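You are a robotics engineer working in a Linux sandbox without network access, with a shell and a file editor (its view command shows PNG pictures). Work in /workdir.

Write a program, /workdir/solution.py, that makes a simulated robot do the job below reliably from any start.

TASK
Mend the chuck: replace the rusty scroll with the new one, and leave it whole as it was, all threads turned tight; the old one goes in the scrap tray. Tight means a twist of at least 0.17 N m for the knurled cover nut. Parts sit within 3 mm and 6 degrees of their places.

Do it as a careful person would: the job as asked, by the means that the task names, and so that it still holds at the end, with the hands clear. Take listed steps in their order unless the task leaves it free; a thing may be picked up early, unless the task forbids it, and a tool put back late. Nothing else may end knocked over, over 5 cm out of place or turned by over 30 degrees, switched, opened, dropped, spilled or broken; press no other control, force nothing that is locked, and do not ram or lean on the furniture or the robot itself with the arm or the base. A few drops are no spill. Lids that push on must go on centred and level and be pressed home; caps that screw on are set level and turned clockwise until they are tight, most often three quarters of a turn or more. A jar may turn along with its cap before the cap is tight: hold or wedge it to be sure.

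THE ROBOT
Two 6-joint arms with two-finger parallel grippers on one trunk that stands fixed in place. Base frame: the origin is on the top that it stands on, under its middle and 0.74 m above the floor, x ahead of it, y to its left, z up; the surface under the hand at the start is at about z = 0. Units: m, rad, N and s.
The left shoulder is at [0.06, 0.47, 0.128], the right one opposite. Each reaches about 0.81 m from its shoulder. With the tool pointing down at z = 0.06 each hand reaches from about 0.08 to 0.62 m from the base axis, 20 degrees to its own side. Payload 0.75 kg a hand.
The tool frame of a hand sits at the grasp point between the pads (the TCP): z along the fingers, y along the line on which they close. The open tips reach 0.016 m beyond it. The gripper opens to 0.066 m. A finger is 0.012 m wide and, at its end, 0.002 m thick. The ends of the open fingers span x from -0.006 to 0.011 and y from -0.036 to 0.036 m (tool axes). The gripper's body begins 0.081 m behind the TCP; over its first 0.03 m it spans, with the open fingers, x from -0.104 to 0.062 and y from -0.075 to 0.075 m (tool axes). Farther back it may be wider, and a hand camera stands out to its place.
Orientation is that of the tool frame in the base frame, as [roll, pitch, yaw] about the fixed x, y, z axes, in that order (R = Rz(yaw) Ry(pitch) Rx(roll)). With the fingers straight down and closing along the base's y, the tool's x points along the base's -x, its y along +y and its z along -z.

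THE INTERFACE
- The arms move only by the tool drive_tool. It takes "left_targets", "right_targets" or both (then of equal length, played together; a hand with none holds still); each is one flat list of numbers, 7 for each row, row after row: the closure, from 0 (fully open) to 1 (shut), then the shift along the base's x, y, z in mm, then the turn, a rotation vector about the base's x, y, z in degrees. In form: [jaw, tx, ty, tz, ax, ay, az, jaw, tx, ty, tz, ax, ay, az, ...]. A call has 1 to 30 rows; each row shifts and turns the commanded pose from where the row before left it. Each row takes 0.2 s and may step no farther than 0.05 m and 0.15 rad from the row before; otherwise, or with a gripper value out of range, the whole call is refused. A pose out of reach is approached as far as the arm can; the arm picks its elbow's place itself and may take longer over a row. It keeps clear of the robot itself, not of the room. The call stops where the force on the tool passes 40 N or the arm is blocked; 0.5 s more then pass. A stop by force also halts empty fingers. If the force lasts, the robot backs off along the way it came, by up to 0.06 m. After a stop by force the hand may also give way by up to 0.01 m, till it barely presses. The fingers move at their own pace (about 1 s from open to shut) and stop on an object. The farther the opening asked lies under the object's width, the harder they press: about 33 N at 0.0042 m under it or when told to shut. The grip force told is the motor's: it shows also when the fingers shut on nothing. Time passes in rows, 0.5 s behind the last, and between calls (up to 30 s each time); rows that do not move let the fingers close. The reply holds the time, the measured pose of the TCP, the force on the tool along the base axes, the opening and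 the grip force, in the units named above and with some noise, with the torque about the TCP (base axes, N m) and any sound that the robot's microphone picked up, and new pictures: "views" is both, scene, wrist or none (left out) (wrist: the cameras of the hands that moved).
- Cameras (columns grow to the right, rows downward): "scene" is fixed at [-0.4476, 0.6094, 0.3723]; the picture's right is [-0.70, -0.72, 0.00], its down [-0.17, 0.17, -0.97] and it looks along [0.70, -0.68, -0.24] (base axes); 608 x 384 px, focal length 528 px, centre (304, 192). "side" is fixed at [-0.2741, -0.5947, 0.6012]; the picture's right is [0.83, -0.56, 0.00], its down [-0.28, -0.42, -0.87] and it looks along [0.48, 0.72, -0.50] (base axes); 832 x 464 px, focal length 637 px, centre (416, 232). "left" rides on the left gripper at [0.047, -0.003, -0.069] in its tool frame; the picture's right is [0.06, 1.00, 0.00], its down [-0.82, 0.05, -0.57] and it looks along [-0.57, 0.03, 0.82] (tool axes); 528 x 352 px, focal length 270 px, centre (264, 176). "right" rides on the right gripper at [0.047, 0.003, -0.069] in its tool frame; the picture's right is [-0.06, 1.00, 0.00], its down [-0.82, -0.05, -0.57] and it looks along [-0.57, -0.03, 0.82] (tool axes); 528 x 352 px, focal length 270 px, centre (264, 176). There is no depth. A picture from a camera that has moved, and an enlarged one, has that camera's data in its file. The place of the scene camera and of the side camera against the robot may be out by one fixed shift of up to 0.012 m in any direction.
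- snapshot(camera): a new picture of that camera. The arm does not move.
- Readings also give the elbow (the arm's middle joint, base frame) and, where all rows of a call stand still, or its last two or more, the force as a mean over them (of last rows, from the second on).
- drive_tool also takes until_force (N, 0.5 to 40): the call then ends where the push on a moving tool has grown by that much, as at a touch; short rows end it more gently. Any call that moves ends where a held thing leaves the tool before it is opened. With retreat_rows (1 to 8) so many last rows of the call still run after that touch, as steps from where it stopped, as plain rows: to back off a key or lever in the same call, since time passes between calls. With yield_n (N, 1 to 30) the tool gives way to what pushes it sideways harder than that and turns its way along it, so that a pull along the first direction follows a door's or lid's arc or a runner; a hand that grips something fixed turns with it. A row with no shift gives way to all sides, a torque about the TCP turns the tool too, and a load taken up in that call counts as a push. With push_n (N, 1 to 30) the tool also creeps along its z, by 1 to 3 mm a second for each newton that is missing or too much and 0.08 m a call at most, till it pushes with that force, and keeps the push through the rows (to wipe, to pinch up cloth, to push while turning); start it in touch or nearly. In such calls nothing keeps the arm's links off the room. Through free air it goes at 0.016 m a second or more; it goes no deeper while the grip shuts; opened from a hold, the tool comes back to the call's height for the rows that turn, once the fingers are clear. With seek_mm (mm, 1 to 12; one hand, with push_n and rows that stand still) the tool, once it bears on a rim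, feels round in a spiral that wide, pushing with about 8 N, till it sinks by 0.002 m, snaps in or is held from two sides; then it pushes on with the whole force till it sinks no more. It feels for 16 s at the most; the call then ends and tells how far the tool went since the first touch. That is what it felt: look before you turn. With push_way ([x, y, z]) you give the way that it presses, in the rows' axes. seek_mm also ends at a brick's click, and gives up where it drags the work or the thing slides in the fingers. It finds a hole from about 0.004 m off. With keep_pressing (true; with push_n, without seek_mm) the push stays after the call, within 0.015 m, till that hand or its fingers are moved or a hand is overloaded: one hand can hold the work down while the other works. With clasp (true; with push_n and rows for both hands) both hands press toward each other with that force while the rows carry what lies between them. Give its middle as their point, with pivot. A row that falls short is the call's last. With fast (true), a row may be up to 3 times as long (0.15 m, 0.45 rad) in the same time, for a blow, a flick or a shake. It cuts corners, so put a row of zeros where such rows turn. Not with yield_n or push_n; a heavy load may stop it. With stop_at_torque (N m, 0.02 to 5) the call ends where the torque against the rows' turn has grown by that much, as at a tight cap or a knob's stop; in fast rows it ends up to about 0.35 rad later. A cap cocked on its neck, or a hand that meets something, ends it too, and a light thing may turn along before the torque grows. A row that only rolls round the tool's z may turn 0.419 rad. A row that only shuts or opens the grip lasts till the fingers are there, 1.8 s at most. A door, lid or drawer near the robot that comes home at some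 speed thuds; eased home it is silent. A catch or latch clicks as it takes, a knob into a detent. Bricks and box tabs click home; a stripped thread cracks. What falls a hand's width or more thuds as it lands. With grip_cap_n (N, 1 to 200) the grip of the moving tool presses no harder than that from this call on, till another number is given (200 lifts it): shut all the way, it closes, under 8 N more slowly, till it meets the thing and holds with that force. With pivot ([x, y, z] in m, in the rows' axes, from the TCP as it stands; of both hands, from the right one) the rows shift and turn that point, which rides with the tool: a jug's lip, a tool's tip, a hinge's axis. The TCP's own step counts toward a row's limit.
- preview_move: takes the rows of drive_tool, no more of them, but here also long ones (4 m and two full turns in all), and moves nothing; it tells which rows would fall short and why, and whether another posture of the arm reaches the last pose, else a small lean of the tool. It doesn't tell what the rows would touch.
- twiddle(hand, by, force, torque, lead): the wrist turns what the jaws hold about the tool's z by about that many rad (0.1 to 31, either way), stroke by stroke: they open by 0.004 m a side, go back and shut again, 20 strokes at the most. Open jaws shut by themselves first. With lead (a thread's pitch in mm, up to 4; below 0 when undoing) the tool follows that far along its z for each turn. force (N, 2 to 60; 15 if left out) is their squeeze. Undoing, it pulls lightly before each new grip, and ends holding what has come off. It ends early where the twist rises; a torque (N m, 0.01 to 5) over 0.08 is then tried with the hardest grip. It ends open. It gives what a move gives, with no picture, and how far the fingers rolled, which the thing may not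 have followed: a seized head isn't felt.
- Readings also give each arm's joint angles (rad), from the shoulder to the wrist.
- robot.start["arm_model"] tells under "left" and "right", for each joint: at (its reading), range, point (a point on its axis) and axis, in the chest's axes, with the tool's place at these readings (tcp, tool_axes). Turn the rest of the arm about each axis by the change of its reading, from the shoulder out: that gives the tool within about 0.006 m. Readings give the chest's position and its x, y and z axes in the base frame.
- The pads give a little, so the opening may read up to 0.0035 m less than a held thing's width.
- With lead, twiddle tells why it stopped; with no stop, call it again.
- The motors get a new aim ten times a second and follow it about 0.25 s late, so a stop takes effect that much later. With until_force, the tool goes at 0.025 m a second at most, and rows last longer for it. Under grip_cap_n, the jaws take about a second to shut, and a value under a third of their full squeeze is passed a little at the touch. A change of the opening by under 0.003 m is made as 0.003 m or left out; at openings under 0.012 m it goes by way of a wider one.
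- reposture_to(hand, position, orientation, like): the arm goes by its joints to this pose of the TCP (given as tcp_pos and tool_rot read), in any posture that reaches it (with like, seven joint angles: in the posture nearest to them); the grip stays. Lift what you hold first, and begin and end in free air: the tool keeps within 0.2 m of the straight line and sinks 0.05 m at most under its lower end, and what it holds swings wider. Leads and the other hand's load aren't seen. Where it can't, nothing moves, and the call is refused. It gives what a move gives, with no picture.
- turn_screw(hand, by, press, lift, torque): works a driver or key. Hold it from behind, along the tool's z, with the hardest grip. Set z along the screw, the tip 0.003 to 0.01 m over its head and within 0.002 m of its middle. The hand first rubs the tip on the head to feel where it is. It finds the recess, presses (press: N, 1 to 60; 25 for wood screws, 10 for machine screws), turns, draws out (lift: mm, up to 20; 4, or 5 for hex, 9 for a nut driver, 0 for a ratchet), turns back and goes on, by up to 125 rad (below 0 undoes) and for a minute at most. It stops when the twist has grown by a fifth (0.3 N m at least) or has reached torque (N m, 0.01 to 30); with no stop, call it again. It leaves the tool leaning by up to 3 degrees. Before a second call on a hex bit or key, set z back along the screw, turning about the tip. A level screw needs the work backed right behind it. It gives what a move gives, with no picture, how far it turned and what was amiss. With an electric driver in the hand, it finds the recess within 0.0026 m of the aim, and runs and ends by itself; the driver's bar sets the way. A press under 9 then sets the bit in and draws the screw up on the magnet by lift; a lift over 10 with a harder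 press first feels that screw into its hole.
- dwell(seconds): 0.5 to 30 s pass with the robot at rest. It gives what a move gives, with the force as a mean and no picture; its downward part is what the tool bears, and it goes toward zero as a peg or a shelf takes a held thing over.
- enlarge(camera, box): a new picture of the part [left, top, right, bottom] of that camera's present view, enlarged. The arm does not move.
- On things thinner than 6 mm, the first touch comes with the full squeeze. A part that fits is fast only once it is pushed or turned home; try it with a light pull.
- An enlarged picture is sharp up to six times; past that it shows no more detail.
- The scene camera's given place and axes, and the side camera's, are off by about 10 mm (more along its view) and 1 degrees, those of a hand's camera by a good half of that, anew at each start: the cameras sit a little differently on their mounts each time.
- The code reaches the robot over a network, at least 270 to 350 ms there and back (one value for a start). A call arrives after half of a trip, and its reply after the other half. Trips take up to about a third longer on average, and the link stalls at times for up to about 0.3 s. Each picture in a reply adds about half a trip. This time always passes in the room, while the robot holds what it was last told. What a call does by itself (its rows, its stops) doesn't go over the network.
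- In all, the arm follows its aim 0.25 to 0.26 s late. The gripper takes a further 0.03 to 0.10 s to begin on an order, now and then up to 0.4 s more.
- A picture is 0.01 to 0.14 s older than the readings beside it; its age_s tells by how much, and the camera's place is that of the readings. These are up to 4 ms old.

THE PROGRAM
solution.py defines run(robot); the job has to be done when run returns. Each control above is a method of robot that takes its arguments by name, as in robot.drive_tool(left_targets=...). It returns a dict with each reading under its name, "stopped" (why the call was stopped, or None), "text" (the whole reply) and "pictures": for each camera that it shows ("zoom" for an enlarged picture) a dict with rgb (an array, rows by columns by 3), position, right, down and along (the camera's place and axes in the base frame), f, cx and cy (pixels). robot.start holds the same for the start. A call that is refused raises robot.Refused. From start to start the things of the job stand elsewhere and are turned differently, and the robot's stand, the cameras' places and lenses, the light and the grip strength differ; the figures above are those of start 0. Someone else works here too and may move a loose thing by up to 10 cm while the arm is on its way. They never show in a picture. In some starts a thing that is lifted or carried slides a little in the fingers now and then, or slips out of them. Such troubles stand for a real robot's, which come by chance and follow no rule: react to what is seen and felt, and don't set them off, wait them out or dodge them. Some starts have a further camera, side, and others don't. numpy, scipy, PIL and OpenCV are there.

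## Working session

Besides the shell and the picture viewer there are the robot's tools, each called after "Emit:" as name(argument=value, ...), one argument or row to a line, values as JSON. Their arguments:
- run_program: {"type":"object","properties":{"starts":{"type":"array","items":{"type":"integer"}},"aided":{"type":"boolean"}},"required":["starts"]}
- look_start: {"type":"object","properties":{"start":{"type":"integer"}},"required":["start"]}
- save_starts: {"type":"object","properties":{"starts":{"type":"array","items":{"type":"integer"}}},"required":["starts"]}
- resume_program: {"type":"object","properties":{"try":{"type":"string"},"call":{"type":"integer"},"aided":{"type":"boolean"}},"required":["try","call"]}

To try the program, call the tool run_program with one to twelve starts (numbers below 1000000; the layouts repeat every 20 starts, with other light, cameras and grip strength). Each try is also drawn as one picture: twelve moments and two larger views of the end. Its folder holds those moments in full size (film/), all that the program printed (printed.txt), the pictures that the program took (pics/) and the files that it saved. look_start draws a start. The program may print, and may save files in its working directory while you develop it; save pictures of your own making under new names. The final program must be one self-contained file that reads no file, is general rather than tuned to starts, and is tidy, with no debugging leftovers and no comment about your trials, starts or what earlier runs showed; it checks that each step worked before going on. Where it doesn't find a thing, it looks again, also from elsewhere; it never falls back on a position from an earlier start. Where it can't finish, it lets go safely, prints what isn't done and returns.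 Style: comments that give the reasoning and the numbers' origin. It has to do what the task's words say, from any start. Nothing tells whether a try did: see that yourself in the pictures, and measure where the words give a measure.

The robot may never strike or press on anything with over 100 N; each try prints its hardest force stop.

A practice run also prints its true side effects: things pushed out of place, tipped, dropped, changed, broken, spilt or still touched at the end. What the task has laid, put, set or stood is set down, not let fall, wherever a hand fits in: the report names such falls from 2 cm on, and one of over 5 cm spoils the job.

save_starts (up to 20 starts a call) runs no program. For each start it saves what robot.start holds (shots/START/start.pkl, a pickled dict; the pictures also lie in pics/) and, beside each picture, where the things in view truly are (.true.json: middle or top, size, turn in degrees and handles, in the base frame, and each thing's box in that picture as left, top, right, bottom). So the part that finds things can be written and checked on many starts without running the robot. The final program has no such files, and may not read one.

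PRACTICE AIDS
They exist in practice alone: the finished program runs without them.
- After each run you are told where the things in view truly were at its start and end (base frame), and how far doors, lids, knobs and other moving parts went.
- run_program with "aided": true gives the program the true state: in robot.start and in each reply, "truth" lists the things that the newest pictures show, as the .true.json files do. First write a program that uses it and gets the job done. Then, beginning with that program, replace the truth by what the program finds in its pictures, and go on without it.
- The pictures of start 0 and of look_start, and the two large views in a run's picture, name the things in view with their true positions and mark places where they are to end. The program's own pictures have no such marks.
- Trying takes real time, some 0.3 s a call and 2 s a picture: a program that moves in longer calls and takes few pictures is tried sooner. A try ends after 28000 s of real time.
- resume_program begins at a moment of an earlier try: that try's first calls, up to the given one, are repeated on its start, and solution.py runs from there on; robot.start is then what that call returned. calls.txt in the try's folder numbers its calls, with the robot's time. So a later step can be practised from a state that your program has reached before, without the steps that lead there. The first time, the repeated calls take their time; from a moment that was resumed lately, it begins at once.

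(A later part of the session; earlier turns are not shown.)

View /workdir/w/a.png

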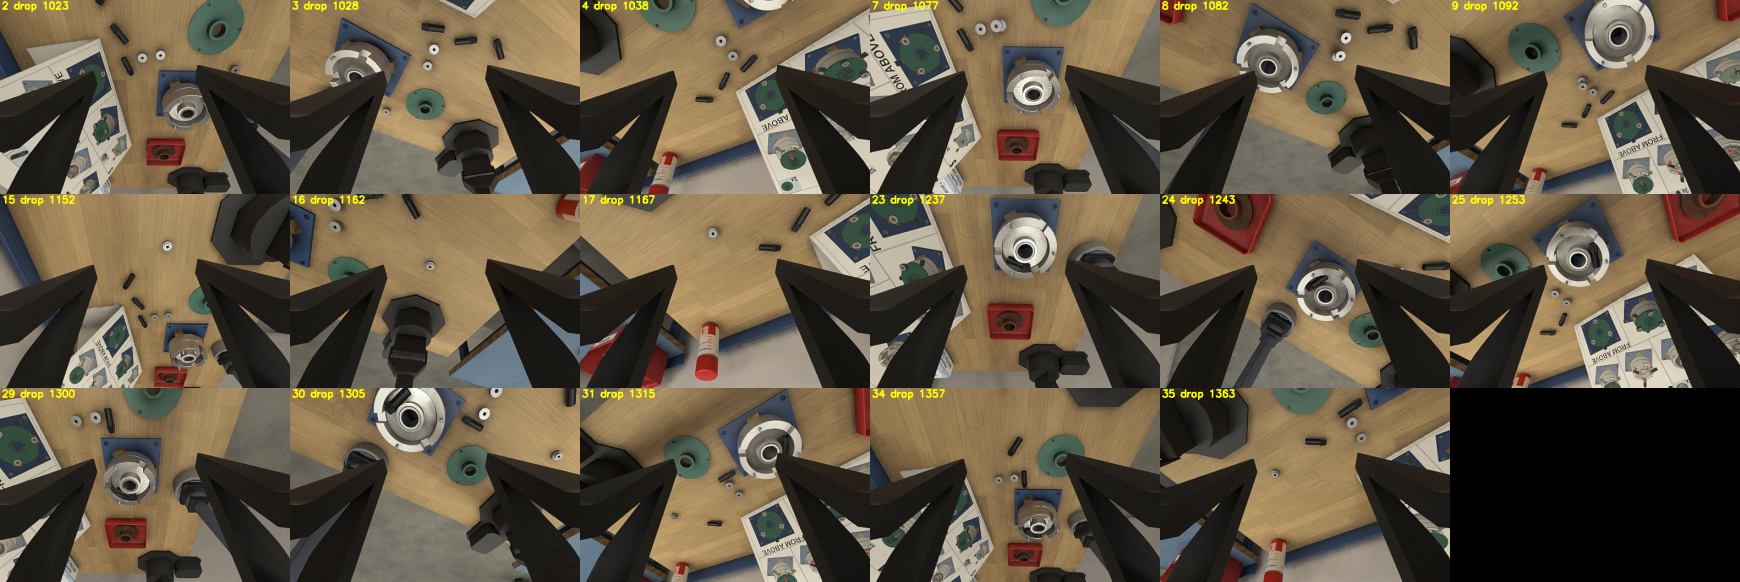

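```bash
cd /workdir && wc -l src/*.py && cat mk.sh && cat src/a_geom.py src/b_vision.py
```

```text
   78 src/a_geom.py
  196 src/b_vision.py
  135 src/c_shapes.py
  282 src/d_arm.py
  105 src/dbg.py
   64 src/e_table.py
  560 src/f_job.py
 1420 total
#!/bin/bash
# usage: mk.sh ["python line" ...]   (debug build)
cd /workdir; cat src/[a-f]_*.py src/dbg.py > solution.py; for l in "$@"; do if [ -f "$l" ]; then cat "$l"; else echo "$l"; fi >> solution.py; done; python3 -m py_compile solution.py
import dataclasses
import functools
import math

import cv2
import numpy as np
from scipy import ndimage
from scipy.optimize import least_squares
from scipy.spatial.transform import Rotation

inv = np.linalg.inv
norm = np.linalg.norm
UP = np.array([0.0, 0.0, 1.0])


def turn(vector):
    return Rotation.from_rotvec(vector).as_matrix()


def turn_vector(R):
    return Rotation.from_matrix(R).as_rotvec()


def rigid(R=None, p=(0, 0, 0)):
    T = np.eye(4)
    T[:3, 3] = p
    if R is not None:
        T[:3, :3] = R
    return T


def apply(T, points):
    return np.asarray(points) @ T[:3, :3].T + T[:3, 3]


def shifted(T, by):
    return rigid(T[:3, :3], T[:3, 3] + by)


def gap(A, B):
    """Shift and turn (world axes) that take pose A to pose B."""
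    return np.r_[B[:3, 3] - A[:3, 3], turn_vector(B[:3, :3] @ A[:3, :3].T)]


def nudged(T, by):
    return rigid(turn(by[3:]) @ T[:3, :3], T[:3, 3] + by[:3])


def level(angle):
    """The horizontal unit vector at this angle."""
    return np.array([math.cos(angle), math.sin(angle), 0.0])


def upright(p, yaw=0.0):
    return rigid(turn(UP * yaw), p)


def heading(T):
    return math.atan2(T[1, 0], T[0, 0])


def twist(A, B):
    """How far pose B is turned from pose A about their z."""
    M = A[:3, :3].T @ B[:3, :3]
    return math.atan2(M[1, 0] - M[0, 1], M[0, 0] + M[1, 1])


def tilt(T):
    return math.acos(np.clip(T[2, 2], -1, 1))


def wrap(angle, period=2 * math.pi):
    return (angle + period / 2) % period - period / 2


def downward(p, yaw, lean=0.0):
    """Tool pose with the fingers down and the camera looking toward yaw; lean tips the fingers that way."""
    return rigid(turn(UP * yaw) @ turn([0, -lean, 0]) @ np.diag([-1.0, 1.0, -1.0]), p)


ANY, GREEN, BLUE, DARK, GREY, RED = range(6)


class Shot:
    """A picture together with the pose T of its camera."""

    def __init__(self, picture, T):
        self.rgb = np.ascontiguousarray(picture['rgb'])
        self.img = cv2.GaussianBlur(self.rgb.astype(np.float32), (0, 0), 0.7)
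        self.f = picture['f']
        self.centre = np.array([picture['cx'], picture['cy']]) - 0.5
        self.T = T
        self.h, self.w = self.rgb.shape[:2]
        self.hidden = np.zeros((self.h, self.w), np.uint8)
        logs = np.log(self.img + 10)
        r, g, b = logs[..., 0], logs[..., 1], logs[..., 2]
        blue = np.clip(b - np.maximum(r, g), -0.05, 0.2) * 300
        self.cues = np.dstack([np.clip(np.minimum(g - r, g - b + 0.12), -0.03, 0.18) * 400, blue,
                               -np.clip(logs.mean(2), 3.6, 4.7) * 80 - np.maximum(blue, 20),
                               np.clip(b - r, -0.6, -0.1) * 150]).astype(np.float32)

    def colours(self):
        """Masks of the materials. Colour is taken against the table's own, which cancels the camera's cast."""
        logs = np.log(cv2.GaussianBlur(self.img, (0, 0), 0.8) + 10)
        red, yellow, light = logs[..., 0] - logs[..., 1], logs[..., 1] - logs[..., 2], logs.mean(2)
        table = (abs(red - 0.19) < 0.13) & (abs(yellow - 0.36) < 0.17) & (light > 4.3)
        usual = [np.median(c[table]) for c in (red, yellow, light)] if table.mean() > 0.03 else (0.19, 0.34, 4.9)
        red, yellow, light = red - usual[0], yellow - usual[1], light - usual[2]
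        return {'wood': (abs(red) < 0.085) & (abs(yellow) < 0.14) & (light > -0.85),
                'steel': (yellow < -0.13) & (red > -0.3) & (red < 0.02) & (light > -0.65),
                'rust': (red > 0.09) & (red < 0.55) & (yellow < 0.1),
                'red': red > 0.55,
                'green': (red < -0.33) & (yellow > -0.4),
                'black': (light < -0.85) & (red < 0.05) & (red > -0.33) & (yellow < -0.14)}

    @property
    def eye(self):
        return self.T[:3, 3]

    def project(self, points):
        X = (np.asarray(points) - self.eye) @ self.T[:3, :3]
        return self.f * X[..., :2] / np.maximum(X[..., 2:], 1e-4) + self.centre

    def ray(self, uv):
        uv = np.asarray(uv, float)
        return np.concatenate([(uv - self.centre) / self.f, np.ones(uv.shape[:-1] + (1,))], -1) @ self.T[:3, :3].T

    def at_height(self, uv, z):
        d = self.ray(uv)
        return self.eye + d * ((z - self.eye[2]) / np.minimum(d[..., 2:], -1e-3))

    @staticmethod
    def sample(image, uv):
        return cv2.remap(image, uv[..., 0].astype(np.float32), uv[..., 1].astype(np.float32),
                         cv2.INTER_LINEAR, borderMode=cv2.BORDER_REPLICATE)

    def hide(self, points):
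        """Mask out what the hull of these points covers."""
        uv = np.clip(self.project(points), -5000, 5000).astype(np.int32)
        cv2.fillConvexPoly(self.hidden, cv2.convexHull(uv), 1)

    def sees(self, uv):
        i = np.clip(uv.round(), 0, [self.w - 1, self.h - 1]).astype(int)
        inside = (uv[..., 0] > 2) & (uv[..., 0] < self.w - 3) & (uv[..., 1] > 2) & (uv[..., 1] < self.h - 3)
        return inside & (self.hidden[i[..., 1], i[..., 0]] == 0)

    def edges(self, uv, normal, cue, reach):
        """Offsets along the outward normals of the best edges within reach (pixels), and which exist."""
        along = np.c_[-normal[:, 1], normal[:, 0]][:, None]
        steps = np.arange(-reach - 1, reach + 1.01, 0.5)
        grid = uv[:, None] + steps[None, :, None] * normal[:, None]
        colour = sum(self.sample(self.img, grid + a * along) for a in (-1, 0, 1)) / 3
        change = norm(colour[:, 2:] - colour[:, :-2], axis=2)
        rows = np.arange(len(uv))
        weight = np.sqrt(change)
        if cue.any():
            like = sum(self.sample(self.cues, grid + a * along) for a in (-1, 1))[rows, :, np.maximum(cue - 1, 0)] / 2
            fall = cv2.dilate(np.maximum(like[:, :-2] - like[:, 2:], 0), np.ones((1, 3)))
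            weight = np.where(cue[:, None] > 0, np.sqrt(weight * fall) * (fall > 2), weight)
        steps = steps[1:-1]
        peak = (change[:, 1:-1] >= change[:, 2:]) & (change[:, 1:-1] > change[:, :-2]) & (change[:, 1:-1] > 3)
        score = weight[:, 1:-1] * peak * np.exp(-0.5 * (steps[1:-1] / (0.8 * reach)) ** 2)
        i = score.argmax(1) + 1
        a, b, c = change[rows, i - 1], change[rows, i], change[rows, i + 1]
        return steps[i] + 0.25 * (a - c) / np.minimum(a - 2 * b + c, -1e-6), score.max(1) > 0


def pack(points, tangents, cue):
    return np.c_[points, tangents, np.full(len(points), cue)]


def ring(centre, radius, n, cue=ANY, eye=None, low=None, hole=False):
    """A level circle; with low, the outline of a cylinder that reaches down to that height."""
    a = (np.arange(n) + 0.5) * 2 * np.pi / n
    out = np.c_[np.cos(a), np.sin(a), 0 * a]
    points = np.array(centre) + radius * out
    if low is not None:
        points[((eye - points) * out).sum(1) > 0, 2] = low
    return pack(points, np.cross(UP, out) * (-1 if hole else 1), cue)


def line(a, b, n, cue=ANY):
    a, b = np.array(a, float), np.array(b, float)
    return pack(a + (b - a) * (np.arange(n) + 0.5)[:, None] / n, np.tile((b - a) / norm(b - a), (n, 1)), cue)


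def unhidden(outline, eye, cylinders):
    """The points that no upright cylinder (x, y, radius, bottom, top) hides from the eye."""
    P = outline[:, :3]
    d = eye - P
    rise = np.where(abs(d[:, 2]) < 1e-6, 1e-6, d[:, 2])
    hid = np.zeros(len(P), bool)
    for x, y, radius, z0, z1 in cylinders:
        t0, t1 = np.sort(np.clip((np.array([z0, z1]) - P[:, 2:]) / rise[:, None], 0, 1), 1).T
        w = np.array([x, y]) - P[:, :2]
        t = np.clip((w * d[:, :2]).sum(1) / ((d[:, :2] ** 2).sum(1) + 1e-12), t0, t1)
        hid |= (t1 > t0 + 1e-6) & (norm(w - t[:, None] * d[:, :2], axis=1) < radius)
    return outline[~hid]


def measure(shot, shape, T, reach):
    """The shape's visible points at pose T, their normals in the picture, and the edges found there."""
    outline = shape(apply(inv(T), shot.eye))
    P = apply(T, outline[:, :3])
    uv = shot.project(P)
    keep = shot.sees(uv) & ((P - shot.eye) @ shot.T[:3, 2] > 0.01)
    P, uv, outline = P[keep], uv[keep], outline[keep]
    if len(P) == 0:
        return P, np.zeros((0, 2)), np.zeros(0), np.zeros(0, bool)
    t = shot.project(P + 1e-4 * outline[:, 3:6] @ T[:3, :3].T) - uv
    normal = np.c_[-t[:, 1], t[:, 0]] / (norm(t, axis=1, keepdims=True) + 1e-12)
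    return (P, normal, *shot.edges(uv, normal, outline[:, 6].astype(int), reach))


class Fit:
    """Pose of a shape whose outline lies on the edges of one or more shots.

    prior is the expected pose and spread its standard deviations (shift, then turn; world axes).
    info is the inverse covariance that the edges give, score the share of the outline that is confirmed.
    """

    def __init__(self, shots, shape, prior, spread, reaches, start=None):
        T = prior if start is None else start
        pull = np.diag(1 / np.array(spread, float) ** 2)
        self.info = np.zeros((6, 6))
        for reach in reaches:
            J, off = self.linearise(shots, shape, T, reach)
            if len(off) < 6:
                break
            x, x0 = np.zeros(6), gap(prior, T)
            for scale in np.geomspace(reach * 0.7, max(0.35, reach / 8), 6):
                w = 1 / (1 + ((off - J @ x) / scale) ** 2) ** 2 / max(0.7, reach / 3) ** 2
                self.info = J.T @ (J * w[:, None])
                x = np.linalg.solve(self.info + pull, J.T @ (w * off) - pull @ x0)
            T = nudged(T, x)
        self.T, self.points, self.hits = T, 0, 0
        for shot in shots:
            zoom = max(1, round(shot.f / 270))
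            _, _, off, ok = measure(shot, shape, T, 2.5 * zoom)
            self.points += len(off)
            self.hits += int((ok & (abs(off) < 0.8 * zoom)).sum())
        self.score = self.hits / max(self.points, 1)

    @staticmethod
    def linearise(shots, shape, T, reach):
        slopes, offsets = [], []
        for shot in shots:
            P, normal, off, ok = measure(shot, shape, T, reach)
            P, normal, R = P[ok], normal[ok], shot.T[:3, :3]
            X = (P - shot.eye) @ R
            g = (shot.f / X[:, 2:] * np.c_[normal, -(normal * X[:, :2]).sum(1) / X[:, 2]]) @ R.T
            slopes.append(np.c_[g, np.cross(P - T[:3, 3], g)])
            offsets.append(off[ok])
        return np.vstack(slopes), np.concatenate(offsets)


COARSE = (20, 14, 10, 7, 5, 3, 2, 2)
MEDIUM = (10, 7, 5, 3, 2, 2)
FINE = (5, 3, 2, 2)


def best_fit(shots, shape, prior, spread, reaches, tries=6, enough=0.9):
    """The best of several fits that start from scattered poses."""
    scatter = np.random.default_rng(0)
    best = None
    for i in range(tries):
        start = nudged(prior, scatter.normal(0, 0.4, 6) * spread * (i > 0))
        fit = Fit(shots, shape, prior, spread, reaches, start)
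        if best is None or fit.score * math.sqrt(fit.points) > best.score * math.sqrt(best.points):
            best = fit
        if best.score > enough:
            break
    return best
```

```bash
cd /workdir && cat src/c_shapes.py src/d_arm.py
```

```text
STUD_ANGLES = np.radians([60, 180, 300])
SLOT_ANGLES = np.radians([0, 120, 240])
STUDS = [0.0555 * level(a) for a in STUD_ANGLES]
RIM, STUD_TOP = 0.0878, 0.1015


def plate_outline(eye):
    corners = [np.array([0.0752 * x, 0.0853 * y, 0]) for x, y in ((1, 1), (-1, 1), (-1, -1), (1, -1))]
    sides = []
    for a, b in zip(corners, corners[1:] + corners[:1]):
        z = UP * (0.0017 if (eye - a) @ (a + b) > 0 else 0.0071)
        sides.append(line(a + z, b + z, 24, BLUE))
    return unhidden(np.vstack(sides), eye, [(0, 0, 0.064, 0.02, 0.087)])


def closed_chuck(nuts=(0, 1, 2)):
    def shape(eye):
        parts = [ring(UP * 0.092, 0.06235, 110, GREEN, eye, 0.0891), ring(UP * 0.1118, 0.02083, 30),
                 ring(UP * 0.1118, 0.0149, 40), plate_outline(eye)]
        parts += [ring(STUDS[i] + UP * 0.1079, 0.00325, 14, DARK) for i in nuts]
        solids = [(*STUDS[i][:2], 0.013, 0.092, 0.1075) for i in nuts]
        solids += [(0, 0, 0.0205, 0.092, 0.1115), (0, 0, 0.0615, 0.087, 0.0915)]
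        return unhidden(np.vstack(parts), eye, solids)
    return shape


def open_chuck(eye):
    rim = np.vstack([ring(UP * RIM, 0.06245, 90), ring(UP * RIM, 0.048, 72, hole=True)])
    parts = [ring(UP * 0.0872, 0.0149, 30, DARK), ring(UP * 0.0872, 0.0191, 30), plate_outline(eye)]
    for a in SLOT_ANGLES:
        along, across = level(a), level(a + np.pi / 2)
        rim = rim[(abs(rim[:, :3] @ across) > 0.011) | (rim[:, :3] @ along < 0)]
        parts += [line(*[r * along + s * across + UP * RIM for r in (0.05, 0.06)], 8) for s in (0.0084, -0.0084)]
    parts += [ring(s + UP * STUD_TOP, 0.0019, 8) for s in STUDS]
    return unhidden(np.vstack(parts + [rim]), eye, [(*s[:2], 0.003, RIM, 0.098) for s in STUDS])


def scroll_outline(eye):
    rings = [ring(UP * 0.009, 0.04736, 90), ring(UP * 0.03046, 0.02485, 48), ring(UP * 0.03014, 0.01968, 48, hole=True)]
    return unhidden(np.vstack(rings), eye, [(0, 0, 0.0245, 0.01, 0.03)])


def cover_outline(eye):
    rings = [ring(UP * 0.004, 0.06235, 110, GREEN, eye, 0.0011), ring(UP * 0.0238, 0.02083, 30),
             ring(UP * 0.0238, 0.0149, 40)] + [ring(s + UP * 0.004, 0.00368, 14, hole=True) for s in STUDS]
    return unhidden(np.vstack(rings), eye, [(0, 0, 0.0205, 0.004, 0.0235)])


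def nut_outline(eye):
    return np.vstack([ring(UP * 0.01576, 0.01205, 72, GREY), ring(UP * 0.0157, 0.00334, 32, DARK)])


def frustum(eye, z0, r0, z1, r1, cap, n):
    """Silhouette of a dark cone stump round z: its two flanks and the end that is turned toward cap."""
    slope = (r0 - r1) / (z1 - z0)
    end = ring(UP * z1, r1, 28) if cap > 0 else ring(UP * z0, r0, 28)
    out = np.cross(end[:, 3:6], UP) + UP * slope
    edge = (((eye - end[:, :3]) * out).sum(1) > 0) != ((eye - end[:, :3])[:, 2] * cap > 0)
    parts, outward = [end[edge]], [out[edge] + UP * cap]
    half = math.acos(np.clip((r0 - slope * (eye[2] - z0)) / max(norm(eye[:2]), 1e-6), -1, 1))
    for side in (1, -1):
        w = level(math.atan2(eye[1], eye[0]) + side * half)
        parts.append(line(r0 * w + UP * z0, r1 * w + UP * z1, n))
        outward.append(np.tile(w + UP * slope, (n, 1)))
    P, T = np.vstack(parts)[:, :3], np.vstack(parts)[:, 3:6]
    return pack(P, T * np.sign((np.cross(P - eye, T) * np.vstack(outward)).sum(1))[:, None], DARK)


def pinion_outline(eye):
    """The pinion's frame has x along the shaft, toward the toothed head."""
    eye = eye[[1, 2, 0]]
    shaft = unhidden(frustum(eye, -0.026, 0.0078, 0.01, 0.0078, -1, 22), eye, [(0, 0, 0.0092, 0.0105, 0.018)])
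    return np.vstack([shaft, frustum(eye, 0.01, 0.0099, 0.026, 0.00717, 1, 10)])[:, [2, 0, 1, 5, 3, 4, 6]]


FINGER = np.array([[-0.01217, 0.00292, -0.014], [-0.00127, -0.00012, 0.016], [0.00856, -0.00012, 0.016],
                   [0.00856, 0.00197, 0.016], [0.01453, 0.01515, -0.014]])


def finger_outline(width):
    parts = []
    for side in (1, -1):
        corners = (FINGER + [0, width / 2, 0]) * [1, side, 1]
        for i, n in ((0, 30), (1, 14), (3, 30)):
            a, b = corners[i], corners[i + 1]
            a, b = a + (b - a) * 0.05, b + (a - b) * 0.05
            parts.append(line(a, b, n, DARK) if side < 0 else line(b, a, n, DARK))
    outline = np.vstack(parts)
    return lambda eye: outline


@dataclasses.dataclass(eq=False)
class Kind:
    outline: object
    radius: float           # of its footprint
    bottom: float           # heights in its own frame
    top: float
    grip: tuple             # the TCP's place in its own frame
    pad: float              # how far along the tool's x that place lies from the middle of the pads
    width: float            # the opening that is read while it is held
    opening: float          # of the fingers on their way to it
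    clear: float            # how far over its seat it comes free of the chuck
    blob: tuple             # radii of a disc that it fills and of one that holds it
    rest: np.ndarray        # its pose when it lies on the table at the origin


SCROLL = Kind(scroll_outline, 0.048, 0, 0.031, (0, 0, 0.031), 0.003, 0.0495, 0.063, 0.0323, (0.042, 0.054), np.eye(4))
COVER = Kind(cover_outline, 0.063, 0, 0.024, (0, 0, 0.023), 0.003, 0.041, 0.06, 0.0135, (0.056, 0.07), np.eye(4))
NUT = Kind(nut_outline, 0.013, 0, 0.016, (0, 0, 0.02), 0, 0.0228, 0.042, 0.0035, (0.009, 0.018), np.eye(4))
PINION = Kind(pinion_outline, 0.028, -0.01, 0.01, (-0.0185, 0, 0.0113), 0.003, 0.0146, 0.036, 0.021, (0.007, 0.032),
              rigid(turn([0, -0.052, 0]), UP * 0.009))


class Part:
    def __init__(self, name, kind, colour, seat, pose=None):
        self.name, self.kind, self.colour, self.seat = name, kind, colour, seat
        self.pose = pose

    def lying(self, p, yaw):
        return upright(p * [1, 1, 0], yaw) @ self.kind.rest

    def grasp(self, yaw):
        """The tool's pose in the part's frame."""
        T = downward(self.kind.grip, yaw)
        return shifted(T, -self.kind.pad * T[:3, 0])

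    def hull(self):
        """Points round the part, in its own frame."""
        k = self.kind
        if k is PINION:
            return np.array([[x, y, z] for x in (-0.026, 0, 0.026) for y in (-0.01, 0.01) for z in (k.bottom, k.top)])
        foot = ring(UP * k.bottom, k.radius, 16)[:, :3]
        return np.vstack([foot, foot / 2, foot + UP * 0.009, ring(UP * k.top, k.width / 2, 12)[:, :3]])


class Slipped(Exception):
    """The part is not in the fingers where it should be."""


class GiveUp(Exception):
    """The job cannot go on."""


class Chain:
    """Kinematics of one arm, from robot.start["arm_model"]."""

    JOINTS = [0, 1, 3, 4, 5, 6]     # the third entry of the seven is a dummy that never moves

    def __init__(self, start, side):
        model = start['arm_model'][side]
        chest = UP * round(start['chest position'][2], 3)
        axes = np.array(model['axis'])[self.JOINTS]
        self.axes = axes / norm(axes, axis=1)[:, None]
        self.points = np.array(model['point'])[self.JOINTS] + chest
        self.q0 = np.array(model['at'])[self.JOINTS]
        self.limits = np.array(model['range'])[self.JOINTS]
        self.T0 = rigid(Rotation.from_matrix(np.array(model['tool_axes']).T).as_matrix(), model['tcp'] + chest)

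    def forward(self, q):
        """The tool's pose and the Jacobian."""
        R, t, axes, points = np.eye(3), np.zeros(3), [], []
        for axis, point, Q in zip(self.axes, self.points, turn(self.axes * (q - self.q0)[:, None])):
            axes.append(R @ axis)
            points.append(R @ point + t)
            t = t + R @ (point - Q @ point)
            R = R @ Q
        T = rigid(R, t) @ self.T0
        return T, np.vstack([np.cross(axes, T[:3, 3] - np.array(points)).T, np.array(axes).T])

    def inverse(self, T, q):
        q = np.array(q, float)
        for _ in range(40):
            now, J = self.forward(q)
            step = np.linalg.solve(J.T @ J + 1e-6 * np.eye(6), J.T @ gap(now, T))
            size = abs(step).max()
            q += step * min(1.0, 0.4 / max(size, 1e-9))
            if size < 1e-6:
                break
        return q


class Hand:
    """One arm with its gripper and camera. Poses are true poses, not readings."""

    SPREAD = np.r_[[0.05] * 6, [0.006] * 3, [0.01] * 3, 0.03, 0.03, 0.012]

    PLAY = np.array([4, 12, 10, 3.5, 3.5, 4]) * 1e-3
    SAG = np.array([0, -12, -12, 0, 2, 0]) * 1e-3

    def __init__(self, robot, side):
        self.robot, self.side = robot, side
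        self.chain = Chain(robot.start, side)
        self.errors = np.zeros(15)      # joint offsets, camera shift and turn, shift of the arm's foot
        self.sightings, self.finger_sightings = [], []
        self.jaw = 0.0
        self.slack = np.zeros(6)
        self.load, self.held = None, None       # the part in the fingers and its pose in the tool frame
        self.shoulder = self.chain.points[0] * [1, 1, 0]
        self.take(robot.start)
        picture = robot.start['pictures'][side]
        axes = Rotation.from_matrix(np.array([picture['right'], picture['down'], picture['along']]).T).as_matrix()
        self.nominal_mount = inv(self.chain.forward(self.q)[0]) @ rigid(axes, picture['position'])

    def take(self, reply):
        """Keep a reply's readings. Joint angles and pose are rounded apart, so fusing them gains a digit."""
        def get(name):
            return reply[self.side + '_' + name]
        self.reply = reply
        q = np.array(get('joint angles'))[Chain.JOINTS]
        T, J = self.chain.forward(q)
        told = rigid(Rotation.from_euler('xyz', get('tool_rot')).as_matrix(), get('tcp_pos'))
        w = np.array([6, 6, 6, 1, 1, 1.0])
        self.q = q + np.linalg.lstsq(np.vstack([J * w[:, None], np.eye(6)]),
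                                     np.r_[gap(T, told) * w, np.zeros(6)], rcond=None)[0]
        self.width, self.grip = get('gripper_width'), get('gripper_force')
        self.force = np.array(reply.get(self.side + '_mean force', get('ft_force')))
        self.torque = np.array(get('torque'))
        return reply

    # Calibration

    def tool_at(self, q, errors):
        return shifted(self.chain.forward(q + errors[:6])[0], errors[12:])

    def mount_at(self, errors):
        return nudged(self.nominal_mount, errors[6:12])

    @property
    def tool(self):
        return self.tool_at(self.q, self.errors)

    @property
    def mount(self):
        return self.mount_at(self.errors)

    def calibrate(self):
        def misfit(x):
            errors = x * self.SPREAD
            mount = self.mount_at(errors)
            parts = [x]
            for q, seen, truly, weight in self.sightings:
                parts.append(weight @ gap(self.tool_at(q, errors) @ mount @ seen, truly))
            for seen, weight in self.finger_sightings:
                parts.append(weight @ gap(mount @ seen, np.eye(4)))
            return np.concatenate(parts)
        self.errors = least_squares(misfit, self.errors / self.SPREAD, method='lm').x * self.SPREAD

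    @staticmethod
    def weight(fit, floor):
        cover = 2 * inv(fit.info + np.diag([1e2] * 3 + [1.0] * 3)) + floor
        return np.linalg.cholesky(inv(cover)).T

    def add_sighting(self, shot, fit, truly):
        J = self.chain.forward(shot.q)[1]
        J[:3] += np.cross(J[3:].T, truly[:3, 3] - self.tool_at(shot.q, self.errors)[:3, 3]).T
        floor = J @ J.T * 0.0006 ** 2 + np.diag([0.0001 ** 2] * 3 + [0.001 ** 2] * 3)
        self.sightings.append((shot.q, inv(shot.T) @ fit.T, truly, self.weight(fit, floor)))
        self.calibrate()
        shot.T = self.tool_at(shot.q, self.errors) @ self.mount

    def picture(self, box=None):
        if box is None:
            return self.robot.snapshot(camera=self.side)['pictures'][self.side]
        return self.robot.enlarge(camera=self.side, box=box)['pictures']['zoom']

    def look(self, box=None):
        """A picture from the hand's camera with the fingers masked out."""
        shot = Shot(self.picture(box), self.tool @ self.mount)
        shot.q = self.q
        y = self.width / 2
        finger = np.array([[-0.003, y - 0.001, 0.017], [0.010, y - 0.001, 0.017], [0.010, y + 0.004, 0.017],
                           [0.016, y + 0.017, -0.014], [0.024, y + 0.036, -0.045], [-0.014, y + 0.002, -0.014],
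                           [-0.026, y + 0.004, -0.05], [0.022, y + 0.004, -0.05]])
        for side in (1, -1):
            shot.hide(apply(self.tool, finger * [1, side, 1]))
        return shot

    def sight_fingers(self):
        shot = Shot(self.picture([132, 88, 396, 264] if self.width < 0.05 else None), self.mount)
        loose = not self.finger_sightings
        spread = np.array([0.008 if loose else 0.002] * 3 + [0.01] * 3)
        fit = best_fit([shot], finger_outline(self.width), np.eye(4), spread,
                       (40, 28) + COARSE if loose else COARSE, tries=12, enough=0.8)
        if fit.score > 0.6:
            floor = np.diag([0.0001 ** 2] * 3 + [0.003 ** 2] * 3)
            self.finger_sightings.append((inv(shot.T) @ fit.T, self.weight(fit, floor)))
            self.calibrate()

    # Motion

    def joints_for(self, T, near=None):
        """The joint readings at which the tool truly stands at T."""
        near = self.q if near is None else near
        return self.chain.inverse(shifted(T, -self.errors[12:]), near + self.errors[:6]) - self.errors[:6]

    def outward(self, p):
        """The direction from the shoulder to this point."""
        return math.atan2(*(p - self.shoulder)[1::-1])

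    def reaches(self, T):
        waist = wrap(self.outward(T[:3, 3]) - self.outward(self.tool[:3, 3]) + self.q[0])
        q = np.array([waist, 0.2, 1.3, 0, 1.5, 0])
        q[5] = twist(self.tool_at(q, self.errors), T)
        q = self.joints_for(T, q)
        q[5] = wrap(q[5])
        low, high = self.chain.limits.T
        return (norm(gap(self.tool_at(q, self.errors), T)) < 1e-3 and q[2] > 0.4 and abs(q[3]) < 1
                and (q > low + 0.08).all() and (q < high - 0.08).all())

    def within_reach(self, T, pivot, most=0.6):
        """T, or T leant outward about the pivot by as little as brings it within reach; None if nothing does."""
        across = np.cross(level(self.outward(T[:3, 3])), UP)
        for lean in np.arange(0, most + 0.01, 0.05):
            R = turn(across * lean)
            leant = rigid(R, pivot - R @ pivot) @ T
            if self.reaches(leant):
                return leant
        return None

    def drive(self, steps, **options):
        """Play rows of shift (m) and turn (rad) with the present closure; tell whether the call was stopped."""
        for i in range(0, len(steps), 30):
            rows = [float(x) for s in steps[i:i + 30] for x in (self.jaw, *(s[:3] * 1000), *np.degrees(s[3:]))]
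            reply = self.take(self.robot.drive_tool(**{self.side + '_targets': rows}, **options))
            if reply['stopped']:
                self.slack = np.clip(-self.SAG, -self.PLAY, self.PLAY)
            if self.load and not self.holds(self.load):
                raise Slipped
            if reply['stopped']:
                return True
        return False

    def follow(self, path, rest=0, relax=False, **options):
        """Take the joints through these readings, making up for their dead band where they reverse."""
        q, slack = self.q, self.slack
        begin = aim = q + self.SAG + slack
        pose, rows, before = self.chain.forward(aim)[0], [], q
        longest = 0.42 if options.get('fast') else 0.145
        for after in path:
            step = after - before
            way = np.sign(step) * (abs(step) > 0.0011)
            taken = np.where(way != 0, way * np.maximum(way * slack, 0.4 * self.PLAY), 0 * slack if relax else slack)
            aim = aim + step + taken - slack
            row = gap(pose, self.chain.forward(aim)[0])
            parts = math.ceil(max(norm(row[:3]) / 0.048, norm(row[3:]) / longest, 1e-6))
            row /= parts
            row[:3] = row[:3].round(4)
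            for _ in range(parts):
                rows.append(row)
                pose = nudged(pose, row)
            slack, before = taken, after
        stopped = self.drive(rows + [np.zeros(6)] * rest, **options)
        if not stopped:
            self.slack = np.clip(self.slack + (aim - begin) - (self.q - q), -self.PLAY, self.PLAY)
        return stopped

    def path_to(self, targets, step=0.03):
        """Joint readings along straight lines through the true poses, the last joint kept within its range."""
        path, q, T = [], self.q, self.tool
        for target in targets:
            spin = twist(T, target)
            T = T @ upright([0, 0, 0], spin)
            way = gap(T, target)
            roll, change = q[5], self.joints_for(target, q + np.eye(6)[5] * spin)[5]
            change = np.clip(wrap(change), *self.chain.limits[5] * 0.99) - roll
            n = max(1, math.ceil(max(norm(way[:3]) / step, norm(way[3:]) / 0.11, abs(change) / 0.13)))
            q = q + np.eye(6)[5] * spin
            for k in range(1, n + 1):
                q = self.joints_for(nudged(T, way * k / n), q)
                path.append(np.r_[q[:5], roll + change * k / n])
            q, T = path[-1], target
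        return path

    def move(self, *targets, step=0.02, rest=0, **options):
        return self.follow(self.path_to(targets, step), rest, **options)

    def settle(self, T, sideways=0.0006, height=0.0015, tries=6):
        for _ in range(tries):
            miss = gap(self.tool, T)
            if norm(miss[:2]) < sideways and abs(miss[2]) < height and norm(miss[3:]) < 0.012:
                return True
            if self.force[2] > 11 or self.move(T):
                break
        return False

    def descend(self, T):
        """Come down on T in ever shorter steps, each from the measured pose; False if something is in the way."""
        for above in (0.03, 0.02, 0.012, 0.006, 0.003, 0):
            if above == 0 or above < self.tool[2, 3] - T[2, 3]:
                if self.move(shifted(T, UP * above)) or self.force[2] > 16:
                    return False
        self.settle(T, 0.001, 0.002, 3)
        return norm(gap(self.tool, T)[:3]) < 0.004

    def touch(self, T, force=6):
        """Go down toward T till something bears."""
        for _ in range(8):
            before = self.tool[2, 3]
            if not self.move(T, step=0.002, until_force=force) or before - self.tool[2, 3] < 0.001:
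                return

    def roll(self, angle, step=0.38, **options):
        """Turn the last joint alone; above 0 is clockwise seen from behind the hand."""
        n = max(1, math.ceil(abs(angle) / step))
        path = [self.q + np.eye(6)[5] * angle * k / n for k in range(1, n + 1)]
        return self.follow(path, fast=step > 0.14, **options)

    def set_jaws(self, width):
        if width > 0:
            self.load = None
        self.jaw = float(np.clip(1 - width / 0.066, 0, 1))
        self.drive([np.zeros(6)] * 2)

    def holds(self, part):
        return self.grip > 10 and abs(self.width - part.kind.width) < 0.004
```

```bash
cd /workdir && cat src/e_table.py src/dbg.py
```

```text
class Table:
    """A map of the table: where bare wood was seen, and how high the rest may stand."""

    CELL = 0.004
    CORNER = np.array([-0.16, -0.88])

    def __init__(self):
        x, y = np.mgrid[:220, :380] * self.CELL
        self.cells = np.dstack([x + self.CORNER[0], y + self.CORNER[1], 0 * x])
        self.bare = np.zeros(x.shape, bool)

    def flatten(self, shot, colour, height):
        """A colour's mask as it would lie on a level plane at this height, and the cells that the shot shows."""
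        uv = shot.project(self.cells + UP * height)
        seen = shot.sees(uv) & self.disc(shot.eye, 1.6 * (shot.eye[2] - height))
        return (shot.sample(shot.colours[colour].astype(np.float32), uv) > 0.5) & seen, seen

    def note(self, shot):
        self.bare |= self.flatten(shot, 'wood', 0)[0]

    def disc(self, centre, radius):
        return (self.cells[..., 0] - centre[0]) ** 2 + (self.cells[..., 1] - centre[1]) ** 2 < radius ** 2

    def index(self, points):
        i = ((points[..., :2] - self.CORNER) / self.CELL).round().astype(int)
        i = np.clip(i, 0, np.array(self.bare.shape) - 1)
        return i[..., 0], i[..., 1]

    def blobs(self, shot, colour, height, inner, outer):
        """Places at this height where the colour fills a disc of the inner radius and ends within the outer."""
        mask, seen = (m.astype(np.float32) for m in self.flatten(shot, colour, height))
        n = int(outer / self.CELL) + 4
        r = np.hypot(*np.mgrid[-n:n + 1, -n:n + 1]) * self.CELL

        def share(region):
            kernel = region.astype(np.float32) / region.sum()
            return cv2.filter2D(mask, -1, kernel) / np.maximum(cv2.filter2D(seen, -1, kernel), 0.6)
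        score = cv2.GaussianBlur(share(r <= inner) - share((r > outer) & (r <= outer + 0.012)), (0, 0), 1.2)
        peaks = (score == ndimage.maximum_filter(score, n)) & (score > 0.4)
        return list(self.cells[peaks][np.argsort(-score[peaks])])

    def heights(self, things):
        """The height of each cell, given the known things as (centre, radius, top)."""
        known = np.zeros(self.bare.shape)
        for centre, radius, top in things:
            known = np.maximum(known, self.disc(centre, radius) * top)
        unknown = ndimage.binary_opening(~self.bare & (known == 0) & (self.cells[..., 0] > 0), iterations=2)
        rows = np.arange(len(unknown))[:, None]
        depth = (rows - np.maximum.accumulate(rows * ~unknown, axis=0)) * self.CELL
        guessed = ndimage.maximum_filter1d(np.minimum(1.8 * depth, 0.27), 15, axis=1)
        return np.maximum(known, guessed)


def hand_points(width):
    """Points on the underside of the fingers, the camera and the gripper's body, in the tool frame."""
    y = width / 2
    points = [[x, side * (y + out), z] for side in (1, -1) for x, out, z in (
        (0.004, 0.002, 0.016), (-0.012, 0.008, -0.014), (0.015, 0.015, -0.014), (-0.025, 0.02, -0.045),
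        (0.025, 0.036, -0.045))]
    points += [[x, y, -0.055] for x in (0.04, 0.07) for y in (-0.02, 0, 0.02)]
    points += [[x, y, -0.081] for x in np.linspace(-0.104, 0.062, 8) for y in np.linspace(-0.075, 0.075, 7)]
    return np.array(points)


import pickle,builtins,os,traceback,time
np.set_printoptions(precision=4,suppress=True,linewidth=220)
DATA=[]; CALLS=[]; rad=math.radians; STATE={'t':0,'truth':[],'depth':0}
def draw(v,shape,T,im=None,k=1,col=(0,255,0)):
    if im is None:
        im=cv2.resize(v.rgb[...,::-1],None,fx=k,fy=k,interpolation=cv2.INTER_CUBIC)
    P,n,off,ok=measure(v,shape,T,2.5)
    for u,g in zip(v.project(P),ok&(abs(off)<0.8)):
        cv2.circle(im,tuple(((u+.5)*k-.5).round().astype(int).tolist()),0 if k<2 else 1,col if g else (0,0,255),-1)
    return im
def load(d):
    pic=dict(d['pic'])
    if 'png' in pic: pic['rgb']=cv2.imdecode(pic['png'],1)
    v=Shot(pic,d['T']); v.hidden=np.unpackbits(d['hidden'])[:v.h*v.w].reshape(v.h,v.w)
    v.q=d['q']; return v
def mm(x): return np.r_[np.array(x[:3])*1000,np.degrees(x[3:])].round(1)
def P3(T): return None if T is None else '[%.1f %.1f %.1f y%.0f t%.1f]'%(*T[:3,3]*1000,np.degrees(heading(T)),np.degrees(tilt(T)))
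class Counted:
    def __init__(s,robot,n=0): s.r=robot; s.n=n; s.start=robot.start; s.Refused=robot.Refused
    def __getattr__(s,name):
        f=getattr(s.r,name)
        def g(**kw):
            s.n+=1; r=f(**kw); CALLS.append((name,kw,{k:v for k,v in r.items() if k not in('pictures','text','truth')}))
            STATE['t']=r.get('t',STATE['t']); STATE['n']=s.n
            if r.get('pictures'): STATE['truth']=r.get('truth',[])
            if r.get('heard'): log('HEARD',r['heard'])
            st=r.get('stopped')
            if st and not any(w in st for w in ('sank','grown','touch','torque','as much as was asked')): log('STOP',st[:110])
            return r
        return g
class _P(pickle.Pickler):
    def persistent_id(s,o):
        if isinstance(o,Counted): return 'robot'
        if isinstance(o,Kind): return 'cls:'+[k for k,v in globals().items() if v is o and k.isupper()][0]
        if isinstance(o,type) and globals().get(o.__name__) is o and o.__module__==Counted.__module__: return 'cls:'+o.__name__
        if isinstance(o,dict) and 'pictures' in o and o.get('pictures'): return 'none'
def restore(robot,path):
    class U(pickle.Unpickler):
        def persistent_load(s,k): return robot if k=='robot' else {} if k=='none' else globals()[k[4:]]
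    return U(open('/workdir/runs/'+path,'rb')).load()
_log=None
def log(*a):
    if _log: builtins.print('%5.0f #%d'%(STATE['t'],STATE.get('n',0)),' '*STATE['depth'],*a,file=_log,flush=True)
def print(*a): log(*a); builtins.print(*a)
def truth_of(name,T):
    t=[t for t in STATE['truth'] if name in t['name'] and 'centre' in t]
    if not t or T is None: return ''
    t=min(t,key=lambda t:norm(np.array(t['centre'])-T[:3,3])); return 'true %s y%.0f t%.0f'%((np.array(t['centre'])*1000).round().astype(int),t['yaw'],t['tilt'])
def hook(cls,name,after):
    f=getattr(cls,name)
    def g(*a,**k):
        STATE['depth']+=1
        try: r=f(*a,**k)
        finally: STATE['depth']-=1
        m=after(r,*a,**k)
        if m: log(name,m)
        return r
    setattr(cls,name,g)
FITS=[]
def _looked(v,h,box=None):
    DATA.append(dict(tag=traceback.extract_stack()[-3].name,t=STATE['t'],side=h.side,pic=dict(png=cv2.imencode('.png',v.rgb)[1],f=v.f,cx=v.centre[0]+.5,cy=v.centre[1]+.5),T=v.T,hidden=np.packbits(v.hidden),q=v.q,tool=h.tool,width=h.width,truth=STATE['truth'],mount=h.mount,held=h.held,load=h.load and h.load.name)); FITS.clear()
def _fitted(r,f,*a,**k): FITS.append(f); del FITS[:-40]
def _best(): 
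    if not FITS: return 'nofit'
    f=max(FITS,key=lambda f:f.score); return 'pic%d s%.2f/%d'%(len(DATA)-1,f.score,f.points)
def _pose(part,T):
    if T is not None and DATA: DATA[-1].update(part=part.name,fit=T)
    return P3(T)+' '+truth_of(part.name,T) if T is not None else ''
def install():
    hook(Hand,'look',_looked); hook(Fit,'__init__',_fitted)
    hook(Hand,'sight_fingers',lambda r,h:'%s n%d %s'%(h.side,len(h.finger_sightings),_best()))
    hook(Hand,'add_sighting',lambda r,h,v,f,C:'%s pic%d s%.2f/%d was %s'%(h.side,len(DATA)-1,f.score,f.points,mm(gap(C,f.T))))
    hook(Job,'sight_chuck',lambda r,j,*a:None if r else 'FAIL '+_best())
    hook(Job,'inspect',lambda r,j,h,p,g:'%s %s %s %s d%s'%(p.name,'ok' if r else 'FAIL',_best(),_pose(p,p.pose if r else g),mm(gap(g,p.pose))[:3] if r else ''))
    hook(Job,'measure_held',lambda r,j,h:'%s rel %s %.1f %s'%(_best(),(h.held[:3,3]*1000).round(1),np.degrees(math.asin(h.held[0,2])),_pose(h.load,h.tool@h.held)))
    hook(Job,'find_tray',lambda r,j:'%s %s'%(j.tray,truth_of('scrap tray',upright(j.tray))))
    hook(Job,'free_spot',lambda r,j,h,p:P3(r))
    hook(Job,'lift',lambda r,j,h:None if r else 'STUCK')
    hook(Job,'set_down',lambda r,j,h,T:None if r else 'FAIL')
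    hook(Job,'enter',lambda r,j,h,p:'ok' if r else 'FAIL')
    hook(Job,'stroke',lambda r,j,n,t,a,**k:'%.1f->%.2f %s Tz %.2f e%s F%s'%(a,r[0],'STOP' if r[1] else '',j.right.torque[2],((j.right.tool[:3,3]-n.seat[:3,3])*1000).round(1),j.right.force.round()) if r[1] or abs(a)<1 or VERBOSE else None)
    hook(Hand,'touch',lambda r,h,T,*a:'e%s Fz %.1f'%(mm(gap(T,h.tool))[:3],h.force[2]))
    hook(Job,'tighten',lambda r,j,n,drag:'drag %.2f Tz %s'%(drag,[c[2]['right_torque'][2] for c in CALLS[-11:-2]])+(' '+truth_of('nut',n.seat) if j.right.look() else ''))
    hook(Job,'release',lambda r,j,h:h.look() and None)
    hook(Hand,'descend',lambda r,h,T:None if r else 'FAIL e%s F%s'%(mm(gap(T,h.tool)),h.force))
VERBOSE=False; RESUME=None; LAST=99
def finish(job):
    pickle.dump((DATA,dict(calls=CALLS,bare=job.table.bare,heights=job.heights())),open('data.pkl','wb'))
def run(robot):
    global _log
    _log=open('log.txt','w'); install(); robot=Counted(robot); first=0; t0=time.time()
    if RESUME: robot.n,first,job=restore(robot,RESUME)
    else: job=Job(robot)
    try:
        for i,(name,step) in enumerate(job.steps()):
            if i<first or i>LAST: continue
            _P(open(f'cp_{i}.pkl','wb')).dump((robot.n,i,job)); log('==',i,name,'cp call',robot.n)
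            step()
            if i<2: h=(job.right,job.left)[i]; log('errors',np.degrees(h.errors[:6]).round(1),mm(h.errors[6:12]),(h.errors[12:]*1000).round(1),P3(job.chuck))
        job.withdraw(job.right); print('DONE %.0fs real, %.0f cpu'%(time.time()-t0,time.process_time()))
    except GiveUp as e: print('GIVEUP in',i,name,':',e)
    except Exception: print('CRASH in',i,name,traceback.format_exc()[-700:])
    finish(job)
```

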